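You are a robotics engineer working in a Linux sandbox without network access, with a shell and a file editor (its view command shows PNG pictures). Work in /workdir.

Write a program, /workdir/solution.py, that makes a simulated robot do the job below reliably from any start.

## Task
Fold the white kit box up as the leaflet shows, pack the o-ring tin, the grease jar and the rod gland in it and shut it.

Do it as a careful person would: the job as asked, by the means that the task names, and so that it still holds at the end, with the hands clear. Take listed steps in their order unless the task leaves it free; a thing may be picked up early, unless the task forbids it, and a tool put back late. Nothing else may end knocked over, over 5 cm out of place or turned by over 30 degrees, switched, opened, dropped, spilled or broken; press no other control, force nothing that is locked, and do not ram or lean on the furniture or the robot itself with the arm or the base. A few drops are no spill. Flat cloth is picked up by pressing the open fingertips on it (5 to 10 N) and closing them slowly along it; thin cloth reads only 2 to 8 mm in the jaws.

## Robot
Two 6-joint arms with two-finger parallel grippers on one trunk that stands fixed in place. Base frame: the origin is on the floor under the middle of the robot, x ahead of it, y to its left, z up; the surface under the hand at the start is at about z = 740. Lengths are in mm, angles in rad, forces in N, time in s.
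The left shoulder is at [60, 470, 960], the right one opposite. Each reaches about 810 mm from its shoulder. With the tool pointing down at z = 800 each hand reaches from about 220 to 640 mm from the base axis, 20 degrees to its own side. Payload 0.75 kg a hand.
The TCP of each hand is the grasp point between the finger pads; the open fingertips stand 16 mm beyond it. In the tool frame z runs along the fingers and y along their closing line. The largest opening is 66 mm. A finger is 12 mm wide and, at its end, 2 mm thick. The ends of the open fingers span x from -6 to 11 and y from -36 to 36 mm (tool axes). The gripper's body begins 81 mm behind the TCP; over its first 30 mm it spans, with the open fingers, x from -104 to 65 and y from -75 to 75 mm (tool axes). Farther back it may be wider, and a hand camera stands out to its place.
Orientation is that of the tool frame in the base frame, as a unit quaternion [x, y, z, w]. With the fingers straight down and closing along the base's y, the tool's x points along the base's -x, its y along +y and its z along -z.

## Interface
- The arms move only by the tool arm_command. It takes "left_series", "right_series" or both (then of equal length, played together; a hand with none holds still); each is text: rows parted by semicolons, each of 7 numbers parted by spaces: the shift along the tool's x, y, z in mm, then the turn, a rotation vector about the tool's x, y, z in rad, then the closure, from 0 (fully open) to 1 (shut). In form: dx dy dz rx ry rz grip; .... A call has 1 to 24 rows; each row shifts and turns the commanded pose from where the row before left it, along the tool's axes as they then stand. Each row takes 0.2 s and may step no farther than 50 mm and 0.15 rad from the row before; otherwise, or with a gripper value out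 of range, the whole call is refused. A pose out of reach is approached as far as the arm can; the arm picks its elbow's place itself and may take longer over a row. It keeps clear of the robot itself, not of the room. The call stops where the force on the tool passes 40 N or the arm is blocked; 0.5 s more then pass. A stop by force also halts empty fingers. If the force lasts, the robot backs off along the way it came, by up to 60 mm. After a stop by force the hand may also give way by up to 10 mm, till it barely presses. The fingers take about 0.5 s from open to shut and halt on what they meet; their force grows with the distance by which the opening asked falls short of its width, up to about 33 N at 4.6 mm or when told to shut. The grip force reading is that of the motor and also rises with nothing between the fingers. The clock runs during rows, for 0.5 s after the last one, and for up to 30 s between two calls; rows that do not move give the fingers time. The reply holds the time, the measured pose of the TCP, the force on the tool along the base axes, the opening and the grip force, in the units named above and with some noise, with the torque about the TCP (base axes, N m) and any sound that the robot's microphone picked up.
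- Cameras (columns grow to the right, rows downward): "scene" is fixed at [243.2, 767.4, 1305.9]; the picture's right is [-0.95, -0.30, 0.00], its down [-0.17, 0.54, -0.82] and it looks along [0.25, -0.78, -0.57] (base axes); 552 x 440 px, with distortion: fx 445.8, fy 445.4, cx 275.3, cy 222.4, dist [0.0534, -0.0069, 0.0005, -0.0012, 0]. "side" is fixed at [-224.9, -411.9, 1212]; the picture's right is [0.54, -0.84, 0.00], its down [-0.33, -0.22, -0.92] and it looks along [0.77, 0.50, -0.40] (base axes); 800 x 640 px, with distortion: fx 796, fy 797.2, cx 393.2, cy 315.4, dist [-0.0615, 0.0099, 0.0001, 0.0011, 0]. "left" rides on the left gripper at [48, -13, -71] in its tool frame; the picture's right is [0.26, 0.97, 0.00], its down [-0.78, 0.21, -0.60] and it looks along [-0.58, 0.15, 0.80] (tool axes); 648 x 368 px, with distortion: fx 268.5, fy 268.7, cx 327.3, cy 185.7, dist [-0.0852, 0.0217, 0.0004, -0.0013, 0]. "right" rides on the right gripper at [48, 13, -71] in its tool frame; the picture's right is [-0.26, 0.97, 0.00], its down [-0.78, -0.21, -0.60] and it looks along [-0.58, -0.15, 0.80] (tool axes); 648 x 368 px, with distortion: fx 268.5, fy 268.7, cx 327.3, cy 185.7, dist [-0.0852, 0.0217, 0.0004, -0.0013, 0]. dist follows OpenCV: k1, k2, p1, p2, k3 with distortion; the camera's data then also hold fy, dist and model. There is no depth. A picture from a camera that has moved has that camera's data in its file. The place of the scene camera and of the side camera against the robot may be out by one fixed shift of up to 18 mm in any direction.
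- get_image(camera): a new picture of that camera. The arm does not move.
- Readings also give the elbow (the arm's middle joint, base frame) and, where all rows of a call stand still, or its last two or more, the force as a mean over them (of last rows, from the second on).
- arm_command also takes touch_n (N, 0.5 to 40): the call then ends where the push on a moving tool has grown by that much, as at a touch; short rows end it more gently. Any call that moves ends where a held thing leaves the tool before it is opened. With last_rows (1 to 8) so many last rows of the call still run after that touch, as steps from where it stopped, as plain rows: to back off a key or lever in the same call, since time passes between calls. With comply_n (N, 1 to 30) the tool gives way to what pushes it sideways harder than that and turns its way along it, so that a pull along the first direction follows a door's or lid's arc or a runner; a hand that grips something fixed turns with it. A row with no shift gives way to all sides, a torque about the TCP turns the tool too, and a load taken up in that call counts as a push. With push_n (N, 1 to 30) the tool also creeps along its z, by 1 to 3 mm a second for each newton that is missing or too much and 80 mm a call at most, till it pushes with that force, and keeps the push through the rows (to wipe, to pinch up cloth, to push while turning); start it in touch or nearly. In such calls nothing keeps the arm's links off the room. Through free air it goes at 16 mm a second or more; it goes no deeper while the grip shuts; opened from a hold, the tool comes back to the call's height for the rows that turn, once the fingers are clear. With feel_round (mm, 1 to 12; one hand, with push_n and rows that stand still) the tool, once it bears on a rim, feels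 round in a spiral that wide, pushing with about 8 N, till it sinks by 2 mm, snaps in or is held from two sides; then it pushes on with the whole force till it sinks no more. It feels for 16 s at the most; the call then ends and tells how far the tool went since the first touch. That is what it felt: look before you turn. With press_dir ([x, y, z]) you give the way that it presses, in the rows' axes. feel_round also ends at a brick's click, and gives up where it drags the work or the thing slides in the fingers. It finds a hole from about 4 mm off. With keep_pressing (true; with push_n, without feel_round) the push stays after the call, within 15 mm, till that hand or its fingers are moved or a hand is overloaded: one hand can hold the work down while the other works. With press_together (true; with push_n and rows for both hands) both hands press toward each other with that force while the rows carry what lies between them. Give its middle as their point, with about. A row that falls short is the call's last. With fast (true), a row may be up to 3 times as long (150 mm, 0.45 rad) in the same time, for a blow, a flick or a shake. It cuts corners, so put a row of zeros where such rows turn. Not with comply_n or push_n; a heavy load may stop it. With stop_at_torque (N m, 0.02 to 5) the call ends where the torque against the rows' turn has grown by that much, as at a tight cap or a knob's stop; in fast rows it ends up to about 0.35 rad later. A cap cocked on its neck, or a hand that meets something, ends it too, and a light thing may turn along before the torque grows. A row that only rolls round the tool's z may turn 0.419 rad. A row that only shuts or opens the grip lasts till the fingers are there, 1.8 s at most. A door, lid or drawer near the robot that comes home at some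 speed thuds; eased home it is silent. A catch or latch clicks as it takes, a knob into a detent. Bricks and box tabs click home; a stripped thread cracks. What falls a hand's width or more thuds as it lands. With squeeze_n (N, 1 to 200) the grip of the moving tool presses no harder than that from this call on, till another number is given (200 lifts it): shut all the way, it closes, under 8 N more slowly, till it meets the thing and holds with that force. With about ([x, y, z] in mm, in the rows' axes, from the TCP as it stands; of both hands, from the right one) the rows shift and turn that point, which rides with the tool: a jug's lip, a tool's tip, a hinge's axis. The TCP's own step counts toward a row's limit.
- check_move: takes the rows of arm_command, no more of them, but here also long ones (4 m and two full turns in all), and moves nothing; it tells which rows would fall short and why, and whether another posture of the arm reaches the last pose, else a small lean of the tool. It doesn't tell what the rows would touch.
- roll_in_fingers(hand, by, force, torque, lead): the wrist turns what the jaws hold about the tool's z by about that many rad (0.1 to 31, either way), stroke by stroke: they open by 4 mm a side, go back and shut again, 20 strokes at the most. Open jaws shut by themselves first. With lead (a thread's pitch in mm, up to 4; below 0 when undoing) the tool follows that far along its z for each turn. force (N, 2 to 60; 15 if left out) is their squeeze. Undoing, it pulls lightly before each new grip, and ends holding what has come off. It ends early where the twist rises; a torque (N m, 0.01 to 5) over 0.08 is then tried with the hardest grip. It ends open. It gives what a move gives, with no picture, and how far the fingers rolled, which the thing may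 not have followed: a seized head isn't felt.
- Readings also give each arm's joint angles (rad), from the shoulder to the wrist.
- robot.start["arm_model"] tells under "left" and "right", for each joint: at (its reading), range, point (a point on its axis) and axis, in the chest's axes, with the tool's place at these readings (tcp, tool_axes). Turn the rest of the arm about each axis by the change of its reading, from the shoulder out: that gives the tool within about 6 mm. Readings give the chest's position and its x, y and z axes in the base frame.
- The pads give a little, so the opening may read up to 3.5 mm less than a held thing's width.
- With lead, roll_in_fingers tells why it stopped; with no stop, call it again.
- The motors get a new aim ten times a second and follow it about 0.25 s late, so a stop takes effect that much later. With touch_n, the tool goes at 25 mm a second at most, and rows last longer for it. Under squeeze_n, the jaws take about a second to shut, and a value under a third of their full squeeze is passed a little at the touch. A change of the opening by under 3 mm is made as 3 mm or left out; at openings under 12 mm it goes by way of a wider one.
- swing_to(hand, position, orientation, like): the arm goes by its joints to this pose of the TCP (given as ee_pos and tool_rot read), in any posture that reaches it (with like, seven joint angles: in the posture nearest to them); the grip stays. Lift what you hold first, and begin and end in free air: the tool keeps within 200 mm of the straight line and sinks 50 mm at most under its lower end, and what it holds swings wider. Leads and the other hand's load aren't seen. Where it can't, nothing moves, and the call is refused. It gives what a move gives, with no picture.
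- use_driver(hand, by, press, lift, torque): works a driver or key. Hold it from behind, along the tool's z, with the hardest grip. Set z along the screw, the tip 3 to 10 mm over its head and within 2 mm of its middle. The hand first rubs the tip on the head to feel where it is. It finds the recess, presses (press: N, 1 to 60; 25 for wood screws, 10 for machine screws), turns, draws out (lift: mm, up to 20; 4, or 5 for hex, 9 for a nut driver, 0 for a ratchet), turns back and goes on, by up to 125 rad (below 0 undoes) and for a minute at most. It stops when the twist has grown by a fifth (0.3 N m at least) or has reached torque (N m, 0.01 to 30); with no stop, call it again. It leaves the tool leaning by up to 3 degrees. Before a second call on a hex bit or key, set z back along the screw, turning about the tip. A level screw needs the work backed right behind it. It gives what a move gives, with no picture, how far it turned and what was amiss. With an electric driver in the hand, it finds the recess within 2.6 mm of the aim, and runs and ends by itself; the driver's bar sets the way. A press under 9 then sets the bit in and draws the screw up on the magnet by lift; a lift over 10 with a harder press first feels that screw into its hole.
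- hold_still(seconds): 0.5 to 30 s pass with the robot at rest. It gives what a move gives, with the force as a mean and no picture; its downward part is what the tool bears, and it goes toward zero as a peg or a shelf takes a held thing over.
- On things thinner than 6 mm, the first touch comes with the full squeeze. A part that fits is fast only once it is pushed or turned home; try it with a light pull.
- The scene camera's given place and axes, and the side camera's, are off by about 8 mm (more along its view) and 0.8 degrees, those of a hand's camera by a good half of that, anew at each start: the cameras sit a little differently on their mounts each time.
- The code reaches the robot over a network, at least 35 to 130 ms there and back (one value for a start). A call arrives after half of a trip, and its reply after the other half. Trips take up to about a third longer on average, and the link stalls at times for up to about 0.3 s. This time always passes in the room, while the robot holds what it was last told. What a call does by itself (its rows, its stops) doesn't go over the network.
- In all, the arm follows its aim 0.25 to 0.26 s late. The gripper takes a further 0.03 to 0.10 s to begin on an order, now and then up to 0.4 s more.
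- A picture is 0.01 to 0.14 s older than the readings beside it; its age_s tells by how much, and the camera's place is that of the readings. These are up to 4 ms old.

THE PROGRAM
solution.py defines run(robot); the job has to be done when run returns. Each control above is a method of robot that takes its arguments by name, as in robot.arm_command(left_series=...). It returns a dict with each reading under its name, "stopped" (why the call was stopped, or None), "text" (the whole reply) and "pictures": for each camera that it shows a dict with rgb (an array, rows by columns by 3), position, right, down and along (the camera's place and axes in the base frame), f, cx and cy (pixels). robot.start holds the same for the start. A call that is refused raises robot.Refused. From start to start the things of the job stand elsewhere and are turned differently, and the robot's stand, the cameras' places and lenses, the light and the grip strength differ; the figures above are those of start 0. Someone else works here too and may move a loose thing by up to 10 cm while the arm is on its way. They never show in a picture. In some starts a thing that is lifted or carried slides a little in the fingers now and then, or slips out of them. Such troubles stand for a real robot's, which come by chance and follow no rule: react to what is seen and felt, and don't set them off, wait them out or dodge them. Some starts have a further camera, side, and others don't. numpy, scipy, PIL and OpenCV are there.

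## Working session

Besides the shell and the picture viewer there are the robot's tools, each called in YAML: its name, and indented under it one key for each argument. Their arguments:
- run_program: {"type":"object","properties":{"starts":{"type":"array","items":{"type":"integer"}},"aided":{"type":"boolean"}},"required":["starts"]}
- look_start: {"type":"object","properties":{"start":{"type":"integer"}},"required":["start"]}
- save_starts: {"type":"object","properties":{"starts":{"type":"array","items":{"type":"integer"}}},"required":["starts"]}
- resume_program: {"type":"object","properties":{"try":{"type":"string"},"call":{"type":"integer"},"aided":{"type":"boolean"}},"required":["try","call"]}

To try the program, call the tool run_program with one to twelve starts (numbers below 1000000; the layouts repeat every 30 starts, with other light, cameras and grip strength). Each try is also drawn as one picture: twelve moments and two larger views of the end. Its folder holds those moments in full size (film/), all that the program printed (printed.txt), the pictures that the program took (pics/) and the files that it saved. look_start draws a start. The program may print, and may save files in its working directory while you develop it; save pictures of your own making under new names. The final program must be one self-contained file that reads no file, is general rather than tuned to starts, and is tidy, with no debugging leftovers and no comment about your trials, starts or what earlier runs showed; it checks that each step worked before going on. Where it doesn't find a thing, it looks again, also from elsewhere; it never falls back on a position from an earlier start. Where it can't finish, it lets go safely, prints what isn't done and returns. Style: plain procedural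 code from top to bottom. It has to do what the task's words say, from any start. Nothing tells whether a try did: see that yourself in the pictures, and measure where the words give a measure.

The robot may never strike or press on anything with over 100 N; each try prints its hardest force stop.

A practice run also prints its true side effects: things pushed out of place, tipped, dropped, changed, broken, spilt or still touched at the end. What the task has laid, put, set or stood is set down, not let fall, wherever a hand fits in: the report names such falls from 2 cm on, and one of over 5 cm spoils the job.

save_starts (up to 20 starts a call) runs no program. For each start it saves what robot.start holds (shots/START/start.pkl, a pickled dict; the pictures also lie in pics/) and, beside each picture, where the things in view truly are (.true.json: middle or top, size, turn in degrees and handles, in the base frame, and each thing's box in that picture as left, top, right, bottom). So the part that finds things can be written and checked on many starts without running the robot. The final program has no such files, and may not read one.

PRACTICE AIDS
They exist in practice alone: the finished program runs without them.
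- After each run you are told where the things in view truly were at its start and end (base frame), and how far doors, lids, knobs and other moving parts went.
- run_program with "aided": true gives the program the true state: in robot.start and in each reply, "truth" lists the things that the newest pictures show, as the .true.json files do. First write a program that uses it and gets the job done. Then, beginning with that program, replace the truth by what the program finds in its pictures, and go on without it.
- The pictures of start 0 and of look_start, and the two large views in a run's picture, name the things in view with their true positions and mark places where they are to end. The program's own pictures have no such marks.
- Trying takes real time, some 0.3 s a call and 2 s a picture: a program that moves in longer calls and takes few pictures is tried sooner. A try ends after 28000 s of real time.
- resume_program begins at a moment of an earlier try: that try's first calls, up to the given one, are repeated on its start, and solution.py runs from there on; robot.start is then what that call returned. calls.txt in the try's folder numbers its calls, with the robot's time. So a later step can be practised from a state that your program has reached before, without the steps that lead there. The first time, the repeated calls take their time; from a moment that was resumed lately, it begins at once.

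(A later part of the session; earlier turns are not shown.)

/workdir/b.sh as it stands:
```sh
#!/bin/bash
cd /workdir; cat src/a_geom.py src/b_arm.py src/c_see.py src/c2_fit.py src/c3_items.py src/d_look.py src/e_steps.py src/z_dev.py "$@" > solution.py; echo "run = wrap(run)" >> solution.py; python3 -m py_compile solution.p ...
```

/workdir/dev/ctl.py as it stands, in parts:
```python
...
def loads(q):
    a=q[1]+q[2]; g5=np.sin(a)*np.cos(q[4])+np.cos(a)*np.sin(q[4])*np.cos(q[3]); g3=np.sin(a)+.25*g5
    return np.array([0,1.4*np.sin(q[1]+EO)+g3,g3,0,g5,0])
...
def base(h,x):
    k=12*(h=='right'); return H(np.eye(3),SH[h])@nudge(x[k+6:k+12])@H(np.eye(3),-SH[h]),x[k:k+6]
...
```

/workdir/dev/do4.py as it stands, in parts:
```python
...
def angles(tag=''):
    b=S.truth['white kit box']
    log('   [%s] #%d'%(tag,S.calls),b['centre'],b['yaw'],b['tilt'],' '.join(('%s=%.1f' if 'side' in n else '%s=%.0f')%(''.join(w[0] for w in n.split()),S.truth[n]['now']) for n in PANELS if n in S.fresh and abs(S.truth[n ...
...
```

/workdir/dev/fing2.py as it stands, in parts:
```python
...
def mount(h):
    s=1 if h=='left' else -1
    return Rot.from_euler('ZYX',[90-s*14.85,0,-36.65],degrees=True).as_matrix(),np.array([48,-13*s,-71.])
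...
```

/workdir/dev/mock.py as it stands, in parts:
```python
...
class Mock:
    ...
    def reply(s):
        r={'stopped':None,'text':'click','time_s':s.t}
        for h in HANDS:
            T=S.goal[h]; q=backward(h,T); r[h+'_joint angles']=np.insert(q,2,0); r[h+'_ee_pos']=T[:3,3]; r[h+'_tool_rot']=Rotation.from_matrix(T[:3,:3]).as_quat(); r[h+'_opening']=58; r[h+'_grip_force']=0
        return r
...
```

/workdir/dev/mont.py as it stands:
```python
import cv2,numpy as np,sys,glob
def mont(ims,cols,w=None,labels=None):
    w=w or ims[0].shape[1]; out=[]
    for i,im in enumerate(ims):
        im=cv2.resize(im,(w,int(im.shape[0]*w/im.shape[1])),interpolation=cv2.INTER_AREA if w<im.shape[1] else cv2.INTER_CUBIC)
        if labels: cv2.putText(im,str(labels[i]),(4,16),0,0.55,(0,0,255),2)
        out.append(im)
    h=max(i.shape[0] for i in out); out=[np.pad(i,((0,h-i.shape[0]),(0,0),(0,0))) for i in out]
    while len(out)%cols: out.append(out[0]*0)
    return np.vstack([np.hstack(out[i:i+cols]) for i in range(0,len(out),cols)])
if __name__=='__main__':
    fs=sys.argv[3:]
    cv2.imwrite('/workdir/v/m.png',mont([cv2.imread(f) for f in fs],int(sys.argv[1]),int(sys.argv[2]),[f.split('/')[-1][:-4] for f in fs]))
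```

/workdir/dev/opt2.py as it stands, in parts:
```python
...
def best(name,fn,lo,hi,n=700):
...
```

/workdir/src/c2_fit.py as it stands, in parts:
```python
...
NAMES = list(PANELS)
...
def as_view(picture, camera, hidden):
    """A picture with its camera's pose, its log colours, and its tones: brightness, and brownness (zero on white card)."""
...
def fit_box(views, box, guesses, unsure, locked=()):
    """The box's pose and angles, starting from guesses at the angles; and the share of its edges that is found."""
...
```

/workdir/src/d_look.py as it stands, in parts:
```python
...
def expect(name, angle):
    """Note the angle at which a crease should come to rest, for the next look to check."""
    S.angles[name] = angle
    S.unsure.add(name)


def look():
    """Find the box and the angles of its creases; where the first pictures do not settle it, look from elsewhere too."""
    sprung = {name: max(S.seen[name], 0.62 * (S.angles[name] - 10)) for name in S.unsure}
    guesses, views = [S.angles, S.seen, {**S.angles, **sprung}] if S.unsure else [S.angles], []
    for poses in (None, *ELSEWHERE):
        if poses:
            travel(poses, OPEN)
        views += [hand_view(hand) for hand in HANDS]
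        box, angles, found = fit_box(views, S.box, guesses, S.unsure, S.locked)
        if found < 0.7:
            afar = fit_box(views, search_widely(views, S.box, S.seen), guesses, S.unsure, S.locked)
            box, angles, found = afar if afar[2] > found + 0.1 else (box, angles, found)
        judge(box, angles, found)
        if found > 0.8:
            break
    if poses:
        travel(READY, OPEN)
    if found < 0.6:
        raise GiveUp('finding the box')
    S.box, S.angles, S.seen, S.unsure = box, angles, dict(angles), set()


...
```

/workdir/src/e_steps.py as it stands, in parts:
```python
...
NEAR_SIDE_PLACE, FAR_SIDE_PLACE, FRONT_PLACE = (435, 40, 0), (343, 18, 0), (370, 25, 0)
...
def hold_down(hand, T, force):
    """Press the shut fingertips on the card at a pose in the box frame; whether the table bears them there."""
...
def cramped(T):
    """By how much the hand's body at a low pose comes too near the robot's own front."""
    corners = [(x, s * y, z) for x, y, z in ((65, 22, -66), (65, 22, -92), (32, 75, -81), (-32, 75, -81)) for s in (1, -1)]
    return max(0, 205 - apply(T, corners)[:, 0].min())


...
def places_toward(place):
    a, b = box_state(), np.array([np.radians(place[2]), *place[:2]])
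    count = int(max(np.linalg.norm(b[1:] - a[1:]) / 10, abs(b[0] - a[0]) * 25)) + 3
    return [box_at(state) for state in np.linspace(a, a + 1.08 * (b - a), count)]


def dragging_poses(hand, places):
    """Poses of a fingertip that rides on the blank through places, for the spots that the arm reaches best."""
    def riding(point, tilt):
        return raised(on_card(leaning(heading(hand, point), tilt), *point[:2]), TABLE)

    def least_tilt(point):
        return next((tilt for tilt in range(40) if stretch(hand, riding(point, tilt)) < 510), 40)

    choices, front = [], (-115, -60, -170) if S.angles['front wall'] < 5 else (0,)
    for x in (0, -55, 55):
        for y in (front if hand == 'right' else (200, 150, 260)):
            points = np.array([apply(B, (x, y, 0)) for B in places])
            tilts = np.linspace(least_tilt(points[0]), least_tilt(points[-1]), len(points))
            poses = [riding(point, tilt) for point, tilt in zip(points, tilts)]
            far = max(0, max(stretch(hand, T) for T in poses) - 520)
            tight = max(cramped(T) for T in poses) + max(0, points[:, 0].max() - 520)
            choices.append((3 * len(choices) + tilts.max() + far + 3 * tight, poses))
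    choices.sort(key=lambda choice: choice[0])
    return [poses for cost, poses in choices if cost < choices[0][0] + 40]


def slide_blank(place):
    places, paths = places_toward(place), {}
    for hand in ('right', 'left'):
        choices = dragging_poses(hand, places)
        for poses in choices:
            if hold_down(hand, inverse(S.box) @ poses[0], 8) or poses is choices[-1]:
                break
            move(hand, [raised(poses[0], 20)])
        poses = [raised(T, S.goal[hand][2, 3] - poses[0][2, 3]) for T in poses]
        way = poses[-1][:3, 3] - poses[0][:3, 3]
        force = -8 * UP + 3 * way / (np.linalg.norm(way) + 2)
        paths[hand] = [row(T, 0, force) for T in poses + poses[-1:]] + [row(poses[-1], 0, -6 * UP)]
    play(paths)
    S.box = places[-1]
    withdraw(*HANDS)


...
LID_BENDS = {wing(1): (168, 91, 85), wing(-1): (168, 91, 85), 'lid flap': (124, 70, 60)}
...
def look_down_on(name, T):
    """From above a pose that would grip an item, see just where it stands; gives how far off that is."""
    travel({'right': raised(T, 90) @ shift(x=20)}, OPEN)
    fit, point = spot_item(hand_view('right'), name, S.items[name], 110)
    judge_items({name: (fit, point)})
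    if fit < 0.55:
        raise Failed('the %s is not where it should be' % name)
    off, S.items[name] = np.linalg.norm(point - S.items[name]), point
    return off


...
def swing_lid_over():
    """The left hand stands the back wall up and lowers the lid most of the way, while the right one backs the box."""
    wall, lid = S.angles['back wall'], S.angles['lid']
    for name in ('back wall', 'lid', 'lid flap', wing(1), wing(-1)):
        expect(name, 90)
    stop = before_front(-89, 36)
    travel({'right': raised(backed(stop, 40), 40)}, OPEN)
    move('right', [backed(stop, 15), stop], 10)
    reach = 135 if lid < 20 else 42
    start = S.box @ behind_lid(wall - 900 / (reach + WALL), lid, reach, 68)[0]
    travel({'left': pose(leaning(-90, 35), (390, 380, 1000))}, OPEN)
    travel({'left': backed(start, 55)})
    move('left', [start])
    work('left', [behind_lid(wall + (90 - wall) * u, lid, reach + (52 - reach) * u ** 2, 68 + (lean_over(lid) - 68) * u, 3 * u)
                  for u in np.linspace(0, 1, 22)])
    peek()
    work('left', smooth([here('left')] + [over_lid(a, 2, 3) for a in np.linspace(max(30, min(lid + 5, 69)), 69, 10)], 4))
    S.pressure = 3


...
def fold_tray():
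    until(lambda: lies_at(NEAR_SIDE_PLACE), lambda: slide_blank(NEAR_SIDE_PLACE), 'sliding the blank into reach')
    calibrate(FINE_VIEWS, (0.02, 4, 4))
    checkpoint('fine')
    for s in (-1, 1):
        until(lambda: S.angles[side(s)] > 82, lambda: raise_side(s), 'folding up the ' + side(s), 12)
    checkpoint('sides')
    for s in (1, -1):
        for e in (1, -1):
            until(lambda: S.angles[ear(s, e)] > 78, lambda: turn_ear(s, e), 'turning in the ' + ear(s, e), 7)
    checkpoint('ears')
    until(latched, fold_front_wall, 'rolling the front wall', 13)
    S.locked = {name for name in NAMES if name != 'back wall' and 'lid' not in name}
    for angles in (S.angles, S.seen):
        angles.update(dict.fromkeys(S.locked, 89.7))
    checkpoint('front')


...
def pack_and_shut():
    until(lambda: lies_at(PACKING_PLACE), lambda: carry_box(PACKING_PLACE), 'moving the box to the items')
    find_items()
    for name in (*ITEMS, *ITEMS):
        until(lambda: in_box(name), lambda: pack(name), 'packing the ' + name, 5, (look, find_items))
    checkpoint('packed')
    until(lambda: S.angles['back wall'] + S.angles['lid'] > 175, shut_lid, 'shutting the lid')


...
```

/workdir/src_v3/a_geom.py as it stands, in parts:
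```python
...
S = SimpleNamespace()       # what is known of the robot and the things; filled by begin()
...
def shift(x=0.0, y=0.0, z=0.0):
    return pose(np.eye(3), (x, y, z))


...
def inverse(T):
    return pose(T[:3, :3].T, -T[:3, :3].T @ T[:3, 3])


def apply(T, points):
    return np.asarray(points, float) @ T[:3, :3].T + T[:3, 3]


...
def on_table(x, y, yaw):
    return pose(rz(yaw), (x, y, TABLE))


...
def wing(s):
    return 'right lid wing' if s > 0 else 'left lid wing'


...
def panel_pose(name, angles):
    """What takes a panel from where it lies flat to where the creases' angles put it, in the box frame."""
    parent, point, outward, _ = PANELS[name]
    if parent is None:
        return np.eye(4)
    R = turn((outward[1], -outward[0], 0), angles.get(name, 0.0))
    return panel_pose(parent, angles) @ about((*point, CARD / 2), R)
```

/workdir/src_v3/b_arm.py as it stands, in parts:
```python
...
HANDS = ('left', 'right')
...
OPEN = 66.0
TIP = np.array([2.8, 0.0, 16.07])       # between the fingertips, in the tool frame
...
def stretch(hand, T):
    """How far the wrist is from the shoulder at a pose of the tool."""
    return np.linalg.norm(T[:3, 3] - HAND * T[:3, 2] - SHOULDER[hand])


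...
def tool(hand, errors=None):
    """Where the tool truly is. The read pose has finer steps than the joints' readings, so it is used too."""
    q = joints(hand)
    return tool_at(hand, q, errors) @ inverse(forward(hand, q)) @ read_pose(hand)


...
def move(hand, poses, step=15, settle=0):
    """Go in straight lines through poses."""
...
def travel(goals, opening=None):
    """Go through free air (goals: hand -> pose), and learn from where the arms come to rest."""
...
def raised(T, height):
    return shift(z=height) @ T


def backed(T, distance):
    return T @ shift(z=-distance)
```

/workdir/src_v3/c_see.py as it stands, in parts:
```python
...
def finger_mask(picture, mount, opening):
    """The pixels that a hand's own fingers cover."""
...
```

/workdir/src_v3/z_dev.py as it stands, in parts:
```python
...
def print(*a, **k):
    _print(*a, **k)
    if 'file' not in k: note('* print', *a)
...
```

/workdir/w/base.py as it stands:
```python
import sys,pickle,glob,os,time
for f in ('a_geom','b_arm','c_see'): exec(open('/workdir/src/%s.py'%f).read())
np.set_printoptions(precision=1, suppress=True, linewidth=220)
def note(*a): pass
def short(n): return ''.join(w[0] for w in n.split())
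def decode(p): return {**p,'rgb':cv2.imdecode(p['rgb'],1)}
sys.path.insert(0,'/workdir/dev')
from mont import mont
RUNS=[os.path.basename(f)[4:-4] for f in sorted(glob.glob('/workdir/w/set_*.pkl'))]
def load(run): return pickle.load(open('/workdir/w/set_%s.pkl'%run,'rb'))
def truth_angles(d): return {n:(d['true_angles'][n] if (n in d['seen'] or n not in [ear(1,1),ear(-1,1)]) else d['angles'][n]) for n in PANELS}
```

View /workdir/v/m.png

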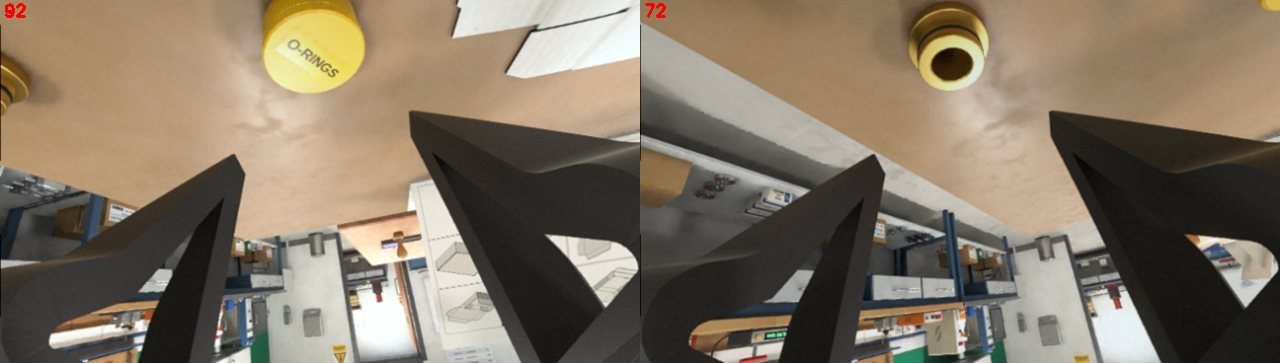

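```bash
cd /workdir; python3 - <<'E'
s=open('src/e_steps.py').read()
def sub(a,b):
    global s
    assert s.count(a)==1,(s.count(a),a)
    s=s.replace(a,b)
sub('''    """From above a pose that would grip an item, see just where it stands; gives how far off that is."""
    travel({'right': raised(T, 90) @ shift(x=20)}, OPEN)''','''    """From behind a pose that would grip an item, see just where it stands; gives how far off that is."""
    travel({'right': backed(T, 90) @ shift(x=6)}, OPEN)''')
sub('''    """Poses of a fingertip that rides on the blank through places, for the spots that the arm reaches best."""''',
'''    """Poses of a fingertip that rides on the blank through places: at the spot that the arm reaches best,
    and at one farther in from the table's edge."""''')
sub('''            choices.append((3 * len(choices) + tilts.max() + far + 3 * tight, poses))
    choices.sort(key=lambda choice: choice[0])
    return [poses for cost, poses in choices if cost < choices[0][0] + 40]
''','''            outlying = np.linalg.norm(points[0] - on_table(*NEAR_SIDE_PLACE)[:3, 3])
            choices.append((3 * len(choices) + tilts.max() + far + 3 * tight, outlying, poses))
    return [min(choices, key=lambda choice: choice[0] + weight * choice[1])[2] for weight in (0, 1.5)]
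''')
sub('''        choices = dragging_poses(hand, places)
        for poses in choices:
            if hold_down(hand, inverse(S.box) @ poses[0], 8) or poses is choices[-1]:
                break
            move(hand, [raised(poses[0], 20)])
''','''        poses, farther_in = dragging_poses(hand, places)
        if not hold_down(hand, inverse(S.box) @ poses[0], 8):
            move(hand, [raised(poses[0], 20)])
            poses = farther_in
            hold_down(hand, inverse(S.box) @ poses[0], 8)
''')
open('src/e_steps.py','w').write(s)
E
./b.sh; cat > w/dp.py <<'E'
exec(open('/workdir/w/base.py').read())
for f in ('c2_fit','c3_items','d_look','e_steps'): exec(open('/workdir/src/%s.py'%f).read())
S.angles=dict.fromkeys(NAMES,0.0)
for a,b in (((338,15,1),FRONT_PLACE),((305,168,42),NEAR_SIDE_PLACE),((352,27,0),FAR_SIDE_PLACE),((437,48,1),FRONT_PLACE),((440,98,-15),NEAR_SIDE_PLACE),((300,60,-30),NEAR_SIDE_PLACE)):
    S.box=on_table(*a); pl=places_toward(b)
    for h in HANDS:
        print(a,h,[(apply(inverse(S.box)@P[0],TIP)[:2].round(),round(max(stretch(h,T) for T in P)),round(min(stretch(h,T) for T in P)),round(max(cramped(T) for T in P))) for P in dragging_poses(h,pl)])
E
python3 w/dp.py
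```

```text
(338, 15, 1) left [(array([  0., 200.]), 400, 377, 0), (array([ 55., 150.]), 474, 452, 0)]
(338, 15, 1) right [(array([  -0., -115.]), 495, 467, 0), (array([ 55., -60.]), 510, 507, 0)]
(305, 168, 42) left [(array([ 55., 150.]), 509, 244, 30), (array([ 55., 150.]), 509, 244, 30)]
(305, 168, 42) right [(array([ -55., -115.]), 509, 497, 0), (array([   0., -170.]), 508, 492, 0)]
(352, 27, 0) left [(array([  0., 200.]), 383, 382, 0), (array([ 55., 150.]), 457, 456, 0)]
(352, 27, 0) right [(array([   0., -115.]), 484, 470, 0), (array([ 55., -60.]), 510, 509, 0)]
(437, 48, 1) left [(array([ -0., 200.]), 437, 395, 0), (array([ -0., 150.]), 466, 428, 0)]
(437, 48, 1) right [(array([  -0., -170.]), 507, 447, 0), (array([  0., -60.]), 510, 508, 0)]
(440, 98, -15) left [(array([  0., 200.]), 470, 441, 0), (array([  0., 150.]), 479, 471, 0)]
(440, 98, -15) right [(array([   0., -170.]), 509, 506, 0), (array([  0., -60.]), 510, 507, 0)]
(300, 60, -30) left [(array([  0., 200.]), 446, 417, 0), (array([ 55., 150.]), 508, 478, 0)]
(300, 60, -30) right [(array([  55., -115.]), 508, 466, 0), (array([ 55., -60.]), 509, 498, 0)]
```

```bash
cd /workdir; python3 - <<'E'
s=open('src/e_steps.py').read()
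i=s.index("    choices, front = [], (-115, -60, -170)"); j=s.index("    return [min(choices, key=lambda choice: choice[0] + weight")
s=s[:i]+'''    if hand == 'left':
        spots = [(x, y) for x in (0, -55, 55) for y in (200, 150, 260)]
    elif S.angles['front wall'] < 5:
        spots = [(0, -115), (0, -60), (0, -170), (-55, -115), (-55, -170), (55, -115), (55, -170)]
    else:
        spots = [(0, 0), (-55, 0), (55, 0)]
    choices = []
    for x, y in spots:
        points = np.array([apply(B, (x, y, 0)) for B in places])
        tilts = np.linspace(least_tilt(points[0]), least_tilt(points[-1]), len(points))
        poses = [riding(point, tilt) for point, tilt in zip(points, tilts)]
        far = max(0, max(stretch(hand, T) for T in poses) - 520)
        tight = max(cramped(T) for T in poses) + max(0, points[:, 0].max() - 520)
        outlying = np.linalg.norm(points[0, :2] - NEAR_SIDE_PLACE[:2])
        choices.append((3 * len(choices) + tilts.max() + far + 3 * tight, outlying, poses))
'''+s[j:]
open('src/e_steps.py','w').write(s)
E
./b.sh; python3 w/dp.py; grep -h "\* look.* l=[89]" runs/09*/log.txt runs/08[89]*/log.txt | cut -c1-120 | awk '{print $7,$12,$13,$14,$15,$16}' | sort | uniq -c | sort -k2 | head -50
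```

```text
(338, 15, 1) left [(array([  0., 200.]), 400, 377, 0), (array([ 55., 150.]), 474, 452, 0)]
(338, 15, 1) right [(array([  -0., -115.]), 495, 467, 0), (array([  0., -60.]), 509, 507, 0)]
(305, 168, 42) left [(array([ 55., 150.]), 509, 244, 30), (array([ 55., 150.]), 509, 244, 30)]
(305, 168, 42) right [(array([ -55., -170.]), 507, 465, 0), (array([   0., -170.]), 508, 492, 0)]
(352, 27, 0) left [(array([  0., 200.]), 383, 382, 0), (array([ 55., 150.]), 457, 456, 0)]
(352, 27, 0) right [(array([   0., -115.]), 484, 470, 0), (array([ -0., -60.]), 510, 507, 0)]
(437, 48, 1) left [(array([ -0., 200.]), 437, 395, 0), (array([ -0., 150.]), 466, 428, 0)]
(437, 48, 1) right [(array([  -0., -170.]), 507, 447, 0), (array([  0., -60.]), 510, 508, 0)]
(440, 98, -15) left [(array([  0., 200.]), 470, 441, 0), (array([  0., 150.]), 479, 471, 0)]
(440, 98, -15) right [(array([   0., -170.]), 509, 506, 0), (array([  0., -60.]), 510, 507, 0)]
(300, 60, -30) left [(array([  0., 200.]), 446, 417, 0), (array([ 55., 150.]), 508, 478, 0)]
(300, 60, -30) right [(array([  55., -115.]), 508, 466, 0), (array([  55., -115.]), 508, 466, 0)]
      1 q0.85 bw=87 l=87(94) lf=61(86) rlw=90 llw=81(89)
      1 q0.85 bw=88(32) l=92 lf=89 rlw=90 llw=98(88)
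      1 q0.88 bw=88 l=92 lf=63(88) rlw=91 llw=96(89)
      1 q0.92 bw=89(31) l=87(93) lf=60(87) rlw=90 llw=96(89)
      1 q0.94 bw=88 l=86(92) lf=60(88) rlw=90 llw=82(89)
      1 q0.94 bw=88(31) l=92 lf=92(87) rlw=57(89) llw=92
      1 q0.94 bw=88(32) l=92 lf=90(87) rlw=90 llw=95(89)
      1 q0.95 bw=88 l=87(93) lf=60(87) rlw=90 llw=82(89)
      1 q0.95 bw=90 l=86(94) lf=60(86) rlw=90 llw=82(89)
      1 q0.96 bw=88 l=92 lf=62(88) rlw=57(88) llw=96(89)
      1 q0.96 bw=90 l=86(92) lf=61(88) rlw=90 llw=82(90)
      1 q0.96 bw=90 l=87(92) lf=58(87) rlw=90 llw=83(90)
      1 q0.96 bw=90 l=87(92) lf=60(88) rlw=90 llw=81(90)
      1 q0.96 bw=90 l=87(93) lf=62(86) rlw=90 llw=82(88)
      1 q0.97 bw=88 l=91 lf=64(87) rlw=90 llw=92
      1 q0.97 bw=89 l=90 lf=61(88) rlw=57(88) llw=83(90)
      1 q0.97 bw=90 l=87(91) lf=60(88) rlw=90 llw=82(89)
      1 q0.97 bw=90 l=89(93) lf=68(88) rlw=92(88) llw=83(89)
      1 q0.98 bw=88 l=91 lf=61(87) rlw=90 llw=81(90)
      1 q0.98 bw=88 l=91 lf=62(87) rlw=90 llw=83(89)
      1 q0.98 bw=88 l=91 lf=63(87) rlw=90 llw=82(89)
      1 q0.98 bw=88 l=91 lf=63(88) rlw=90 llw=92
      1 q0.98 bw=88 l=92 lf=63(87) rlw=57(88) llw=83(89)
      1 q0.98 bw=88(32) l=90 lf=62(87) rlw=90 llw=96(89)
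      1 q0.98 bw=88(32) l=90 lf=63(87) rlw=90 llw=82(89)
      1 q0.98 bw=88(32) l=90 lf=64(88) rlw=57(88) llw=82(89)
      1 q0.98 bw=88(32) l=91 lf=62(87) rlw=90 llw=83(89)
      1 q0.98 bw=89 l=90 lf=62(88) rlw=90 llw=82(89)
      1 q0.98 bw=89 l=90 lf=63(87) rlw=90 llw=83(88)
      1 q0.98 bw=89 l=90 lf=63(87) rlw=90 llw=83(89)
      1 q0.98 bw=89 l=90 lf=63(87) rlw=90 llw=96(89)
      1 q0.98 bw=89 l=90 lf=63(88) rlw=90 llw=82(89)
      1 q0.98 bw=89 l=90 lf=63(88) rlw=90 llw=83(89)
      1 q0.98 bw=89 l=90 lf=64(87) rlw=90 llw=82(89)
      1 q0.98 bw=89 l=90 lf=64(88) rlw=90 llw=81(90)
      1 q0.98 bw=89 l=91 lf=64(87) rlw=90 llw=83(90)
      1 q0.98 bw=89 l=91 lf=67(88) rlw=59(88) llw=84(89)
      1 q0.98 bw=89(32) l=90 lf=61(87) rlw=90 llw=81(90)
      1 q0.98 bw=90 l=90 lf=63(88) rlw=57(88) llw=82(89)
```

```bash
cd /workdir; grep -c "\* lag" runs/09*/log.txt runs/08[89]*/log.txt | grep -v ":1$"; grep "\* look.* l=8[67]" runs/09*/log.txt runs/08[89]*/log.txt | cut -c1-140; grep -h "\* lag" runs/09*/log.txt runs/08[89]*/log.txt | awk '{printf "%.1f ",$4}'
```

```text
runs/090_start48/log.txt:0
runs/090_start52/log.txt:2
runs/091_start58/log.txt:2
runs/091_start78/log.txt:0
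runs/092_start108/log.txt:0
runs/090_start46/log.txt:#589 * look 359 -16 -15.1 q0.92 off -0.1 -1 1 bw=89(31) l=87(93) lf=60(87) rlw=90 llw=96(89)
runs/090_start52/log.txt:#596 * look 363 -11 -15.2 q0.94 off 0.8 1 4 bw=88 l=86(92) lf=60(88) rlw=90 llw=82(89)
runs/090_start52/log.txt:#619 * look 358 -12 -15.5 q0.95 off 0.5 1 6 bw=90 l=86(94) lf=60(86) rlw=90 llw=82(89)
runs/090_start54/log.txt:#648 * look 362 -12 -15.3 q0.96 off -0.3 -2 -1 bw=90 l=87(92) lf=58(87) rlw=90 llw=83(90)
runs/091_start58/log.txt:#670 * look 362 -15 -15.0 q0.85 off 0.0 -9 -5 bw=87 l=87(94) lf=61(86) rlw=90 llw=81(89)
runs/091_start58/log.txt:#693 * look 361 -19 -15.0 q0.96 off -0.0 -10 -5 bw=90 l=87(93) lf=62(86) rlw=90 llw=82(88)
runs/092_start63/log.txt:#584 * look 364 -9 -15.1 q0.95 off -0.1 1 1 bw=88 l=87(93) lf=60(87) rlw=90 llw=82(89)
runs/092_start64/log.txt:#587 * look 364 -12 -15.2 q0.96 off -0.2 -0 -1 bw=90 l=87(92) lf=60(88) rlw=90 llw=81(90)
runs/089_start35/log.txt:#591 * look 361 -13 -14.9 q0.97 off 0.1 -9 2 bw=90 l=87(91) lf=60(88) rlw=90 llw=82(89)
runs/089_start36/log.txt:#584 * look 363 -12 -14.8 q0.96 off 0.2 0 -1 bw=90 l=86(92) lf=61(88) rlw=90 llw=82(90)
-7.9 -7.8 -8.4 -8.3 -8.1 -7.9 -7.9 -8.0 -8.2 -8.0 -7.6 -7.8 -8.4 -8.1 -8.1 -7.8 -8.1 -8.2 -7.3 -7.7 -8.2 -7.7 -8.0 -8.1 -6.7 -7.8 -7.3 -7.6 -8.1 -7.9 -7.8 -8.0 -7.8 -8.3 -8.0 -8.6 -8.3 -7.5 -7.8 
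```

```bash
cd /workdir; cat > w/fin.py <<'E'
exec(open('/workdir/w/base.py').read())
for f in ('c2_fit','c3_items','d_look','e_steps'): exec(open('/workdir/src/%s.py'%f).read())
for f in sorted(glob.glob('/workdir/runs/08[89]*/log.pkl')+glob.glob('/workdir/runs/09*/log.pkl'))[int(sys.argv[1])::2]:
    L=pickle.load(open(f,'rb'))[-2:]; views=[]
    for e in L:
        vars(S).update(pickle.loads(e['S'])); S.reply=e['reply']; p=decode(e['pic']); h=e['cam']
        views.append(as_view(p,tool(h)@S.mount[h],finger_mask(p,S.mount[h],S.reply[h+'_opening'])))
    if 'lid' not in S.unsure: continue
    for n in ('lid flap',wing(1),wing(-1)):
        S.unsure.discard(n); S.locked.add(n); S.angles[n]=S.seen[n]=89
    sprung = {name: max(S.seen[name], 0.62 * (S.angles[name] - 10)) for name in S.unsure}
    guesses = [S.angles, S.seen, {**S.angles, **sprung}]
    b,a,q=fit_box(views,S.box,guesses,S.unsure,S.locked)
    tr={t['name']:t for e in L for t in e['truth'] or []}
    print('%s %.2f %.1f %.1f z%.0f(%s);'%(f.split('/')[-2][9:],q,a['back wall'],a['back wall']+a['lid'],apply(panel_pose('lid',a),(0,302.6,0))[2],tr.get('white kit box lid',{}).get('now')),end=' ')
E
python3 w/fin.py 0 > /tmp/f0 & python3 w/fin.py 1 > /tmp/f1; wait; cat /tmp/f0 /tmp/f1
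```

```text
0 0.99 90.1 177.2 z63(92.3); 2 0.99 89.7 179.0 z58(92.1); 31 0.99 89.7 179.0 z58(92.1); 34 0.99 90.5 177.1 z64(92.2); 36 0.99 90.3 178.7 z59(92.1); 39 0.99 89.9 179.2 z58(92.4); 41 0.97 89.2 179.9 z56(92.4); 44 0.99 89.1 178.9 z59(92.3); 46 0.94 89.1 180.1 z55(92.9); 50 0.99 89.9 179.2 z58(92.6); 52 0.98 89.7 179.5 z57(94.1); 54 0.98 88.5 175.4 z69(92.5); 56 0.99 89.2 178.8 z59(92.0); 48 0.94 87.7 179.9 z56(92.6); 59 0.90 88.7 179.8 z56(92.0); 63 0.99 89.6 179.5 z57(92.7); 69 0.99 89.3 179.2 z58(92.6); 82 0.99 88.8 178.7 z59(92.3); 13 0.98 90.1 179.9 z56(92.6); 7 0.99 90.4 177.1 z64(92.3); 33 0.99 88.9 179.0 z58(92.0); 35 0.99 90.5 177.4 z63(91.4); 38 0.99 89.2 179.1 z58(92.6); 40 0.99 90.4 177.0 z64(92.3); 42 0.99 88.7 179.7 z56(92.6); 45 0.98 89.5 178.9 z59(92.2); 47 0.99 89.8 179.2 z58(92.3); 49 0.99 89.4 179.8 z56(92.5); 51 0.99 89.7 179.0 z58(92.1); 53 0.98 88.5 177.8 z62(92.6); 55 0.99 90.3 177.3 z63(92.6); 57 0.99 90.5 177.0 z64(91.8); 58 0.99 90.5 177.2 z63(93.4); 138 0.85 87.9 179.4 z57(92.0); 64 0.99 90.0 177.0 z64(92.0); 78 0.94 88.2 179.8 z56(92.6); 84 0.99 89.3 178.9 z59(92.0); 
```

```bash
cd /workdir; python3 - <<'E'
s=open('src/e_steps.py').read()
def sub(a,b):
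    global s
    assert s.count(a)==1,(s.count(a),a)
    s=s.replace(a,b)
sub('''    for name in ('back wall', 'lid', 'lid flap', wing(1), wing(-1)):
        expect(name, 90)
''','''    expect('back wall', 90)
    expect('lid', 90)
    lock(LID_BENDS)
''')
sub('''    S.locked = {name for name in NAMES if name != 'back wall' and 'lid' not in name}
    for angles in (S.angles, S.seen):
        angles.update(dict.fromkeys(S.locked, 89.7))
''','''    lock([name for name in NAMES if name != 'back wall' and 'lid' not in name])
''')
sub("S.angles['lid'] > 175","S.angles['lid'] > 174")
open('src/e_steps.py','w').write(s)
s=open('src/d_look.py').read()
sub('''def look():''','''def lock(names):
    """Note that creases are held square from now on, so that looks need not fit them."""
    for name in names:
        S.angles[name] = S.seen[name] = 89.7
        S.locked.add(name)


def look():''')
open('src/d_look.py','w').write(s)
E
./b.sh
cat > f.sh <<'E'
#!/bin/bash
cd /workdir; cat src/a_geom.py src/b_arm.py src/c_see.py src/c2_fit.py src/c3_items.py src/d_look.py src/e_steps.py | grep -vE '^\s+(note|report|judge|judge_items|checkpoint|peek|fingers|tabs)\(' > ${1:-solution.py}; python3 -m py_compile ${1:-solution.py}
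E
chmod +x f.sh; ./f.sh /tmp/final.py; wc -l /tmp/final.py; python3 -m pyflakes /tmp/final.py 2>&1 | head; awk 'length>125' /tmp/final.py | wc -l; awk 'length>120' /tmp/final.py | wc -l
```

```text
1836 /tmp/final.py
python3.13: No module named pyflakes
6
22
```

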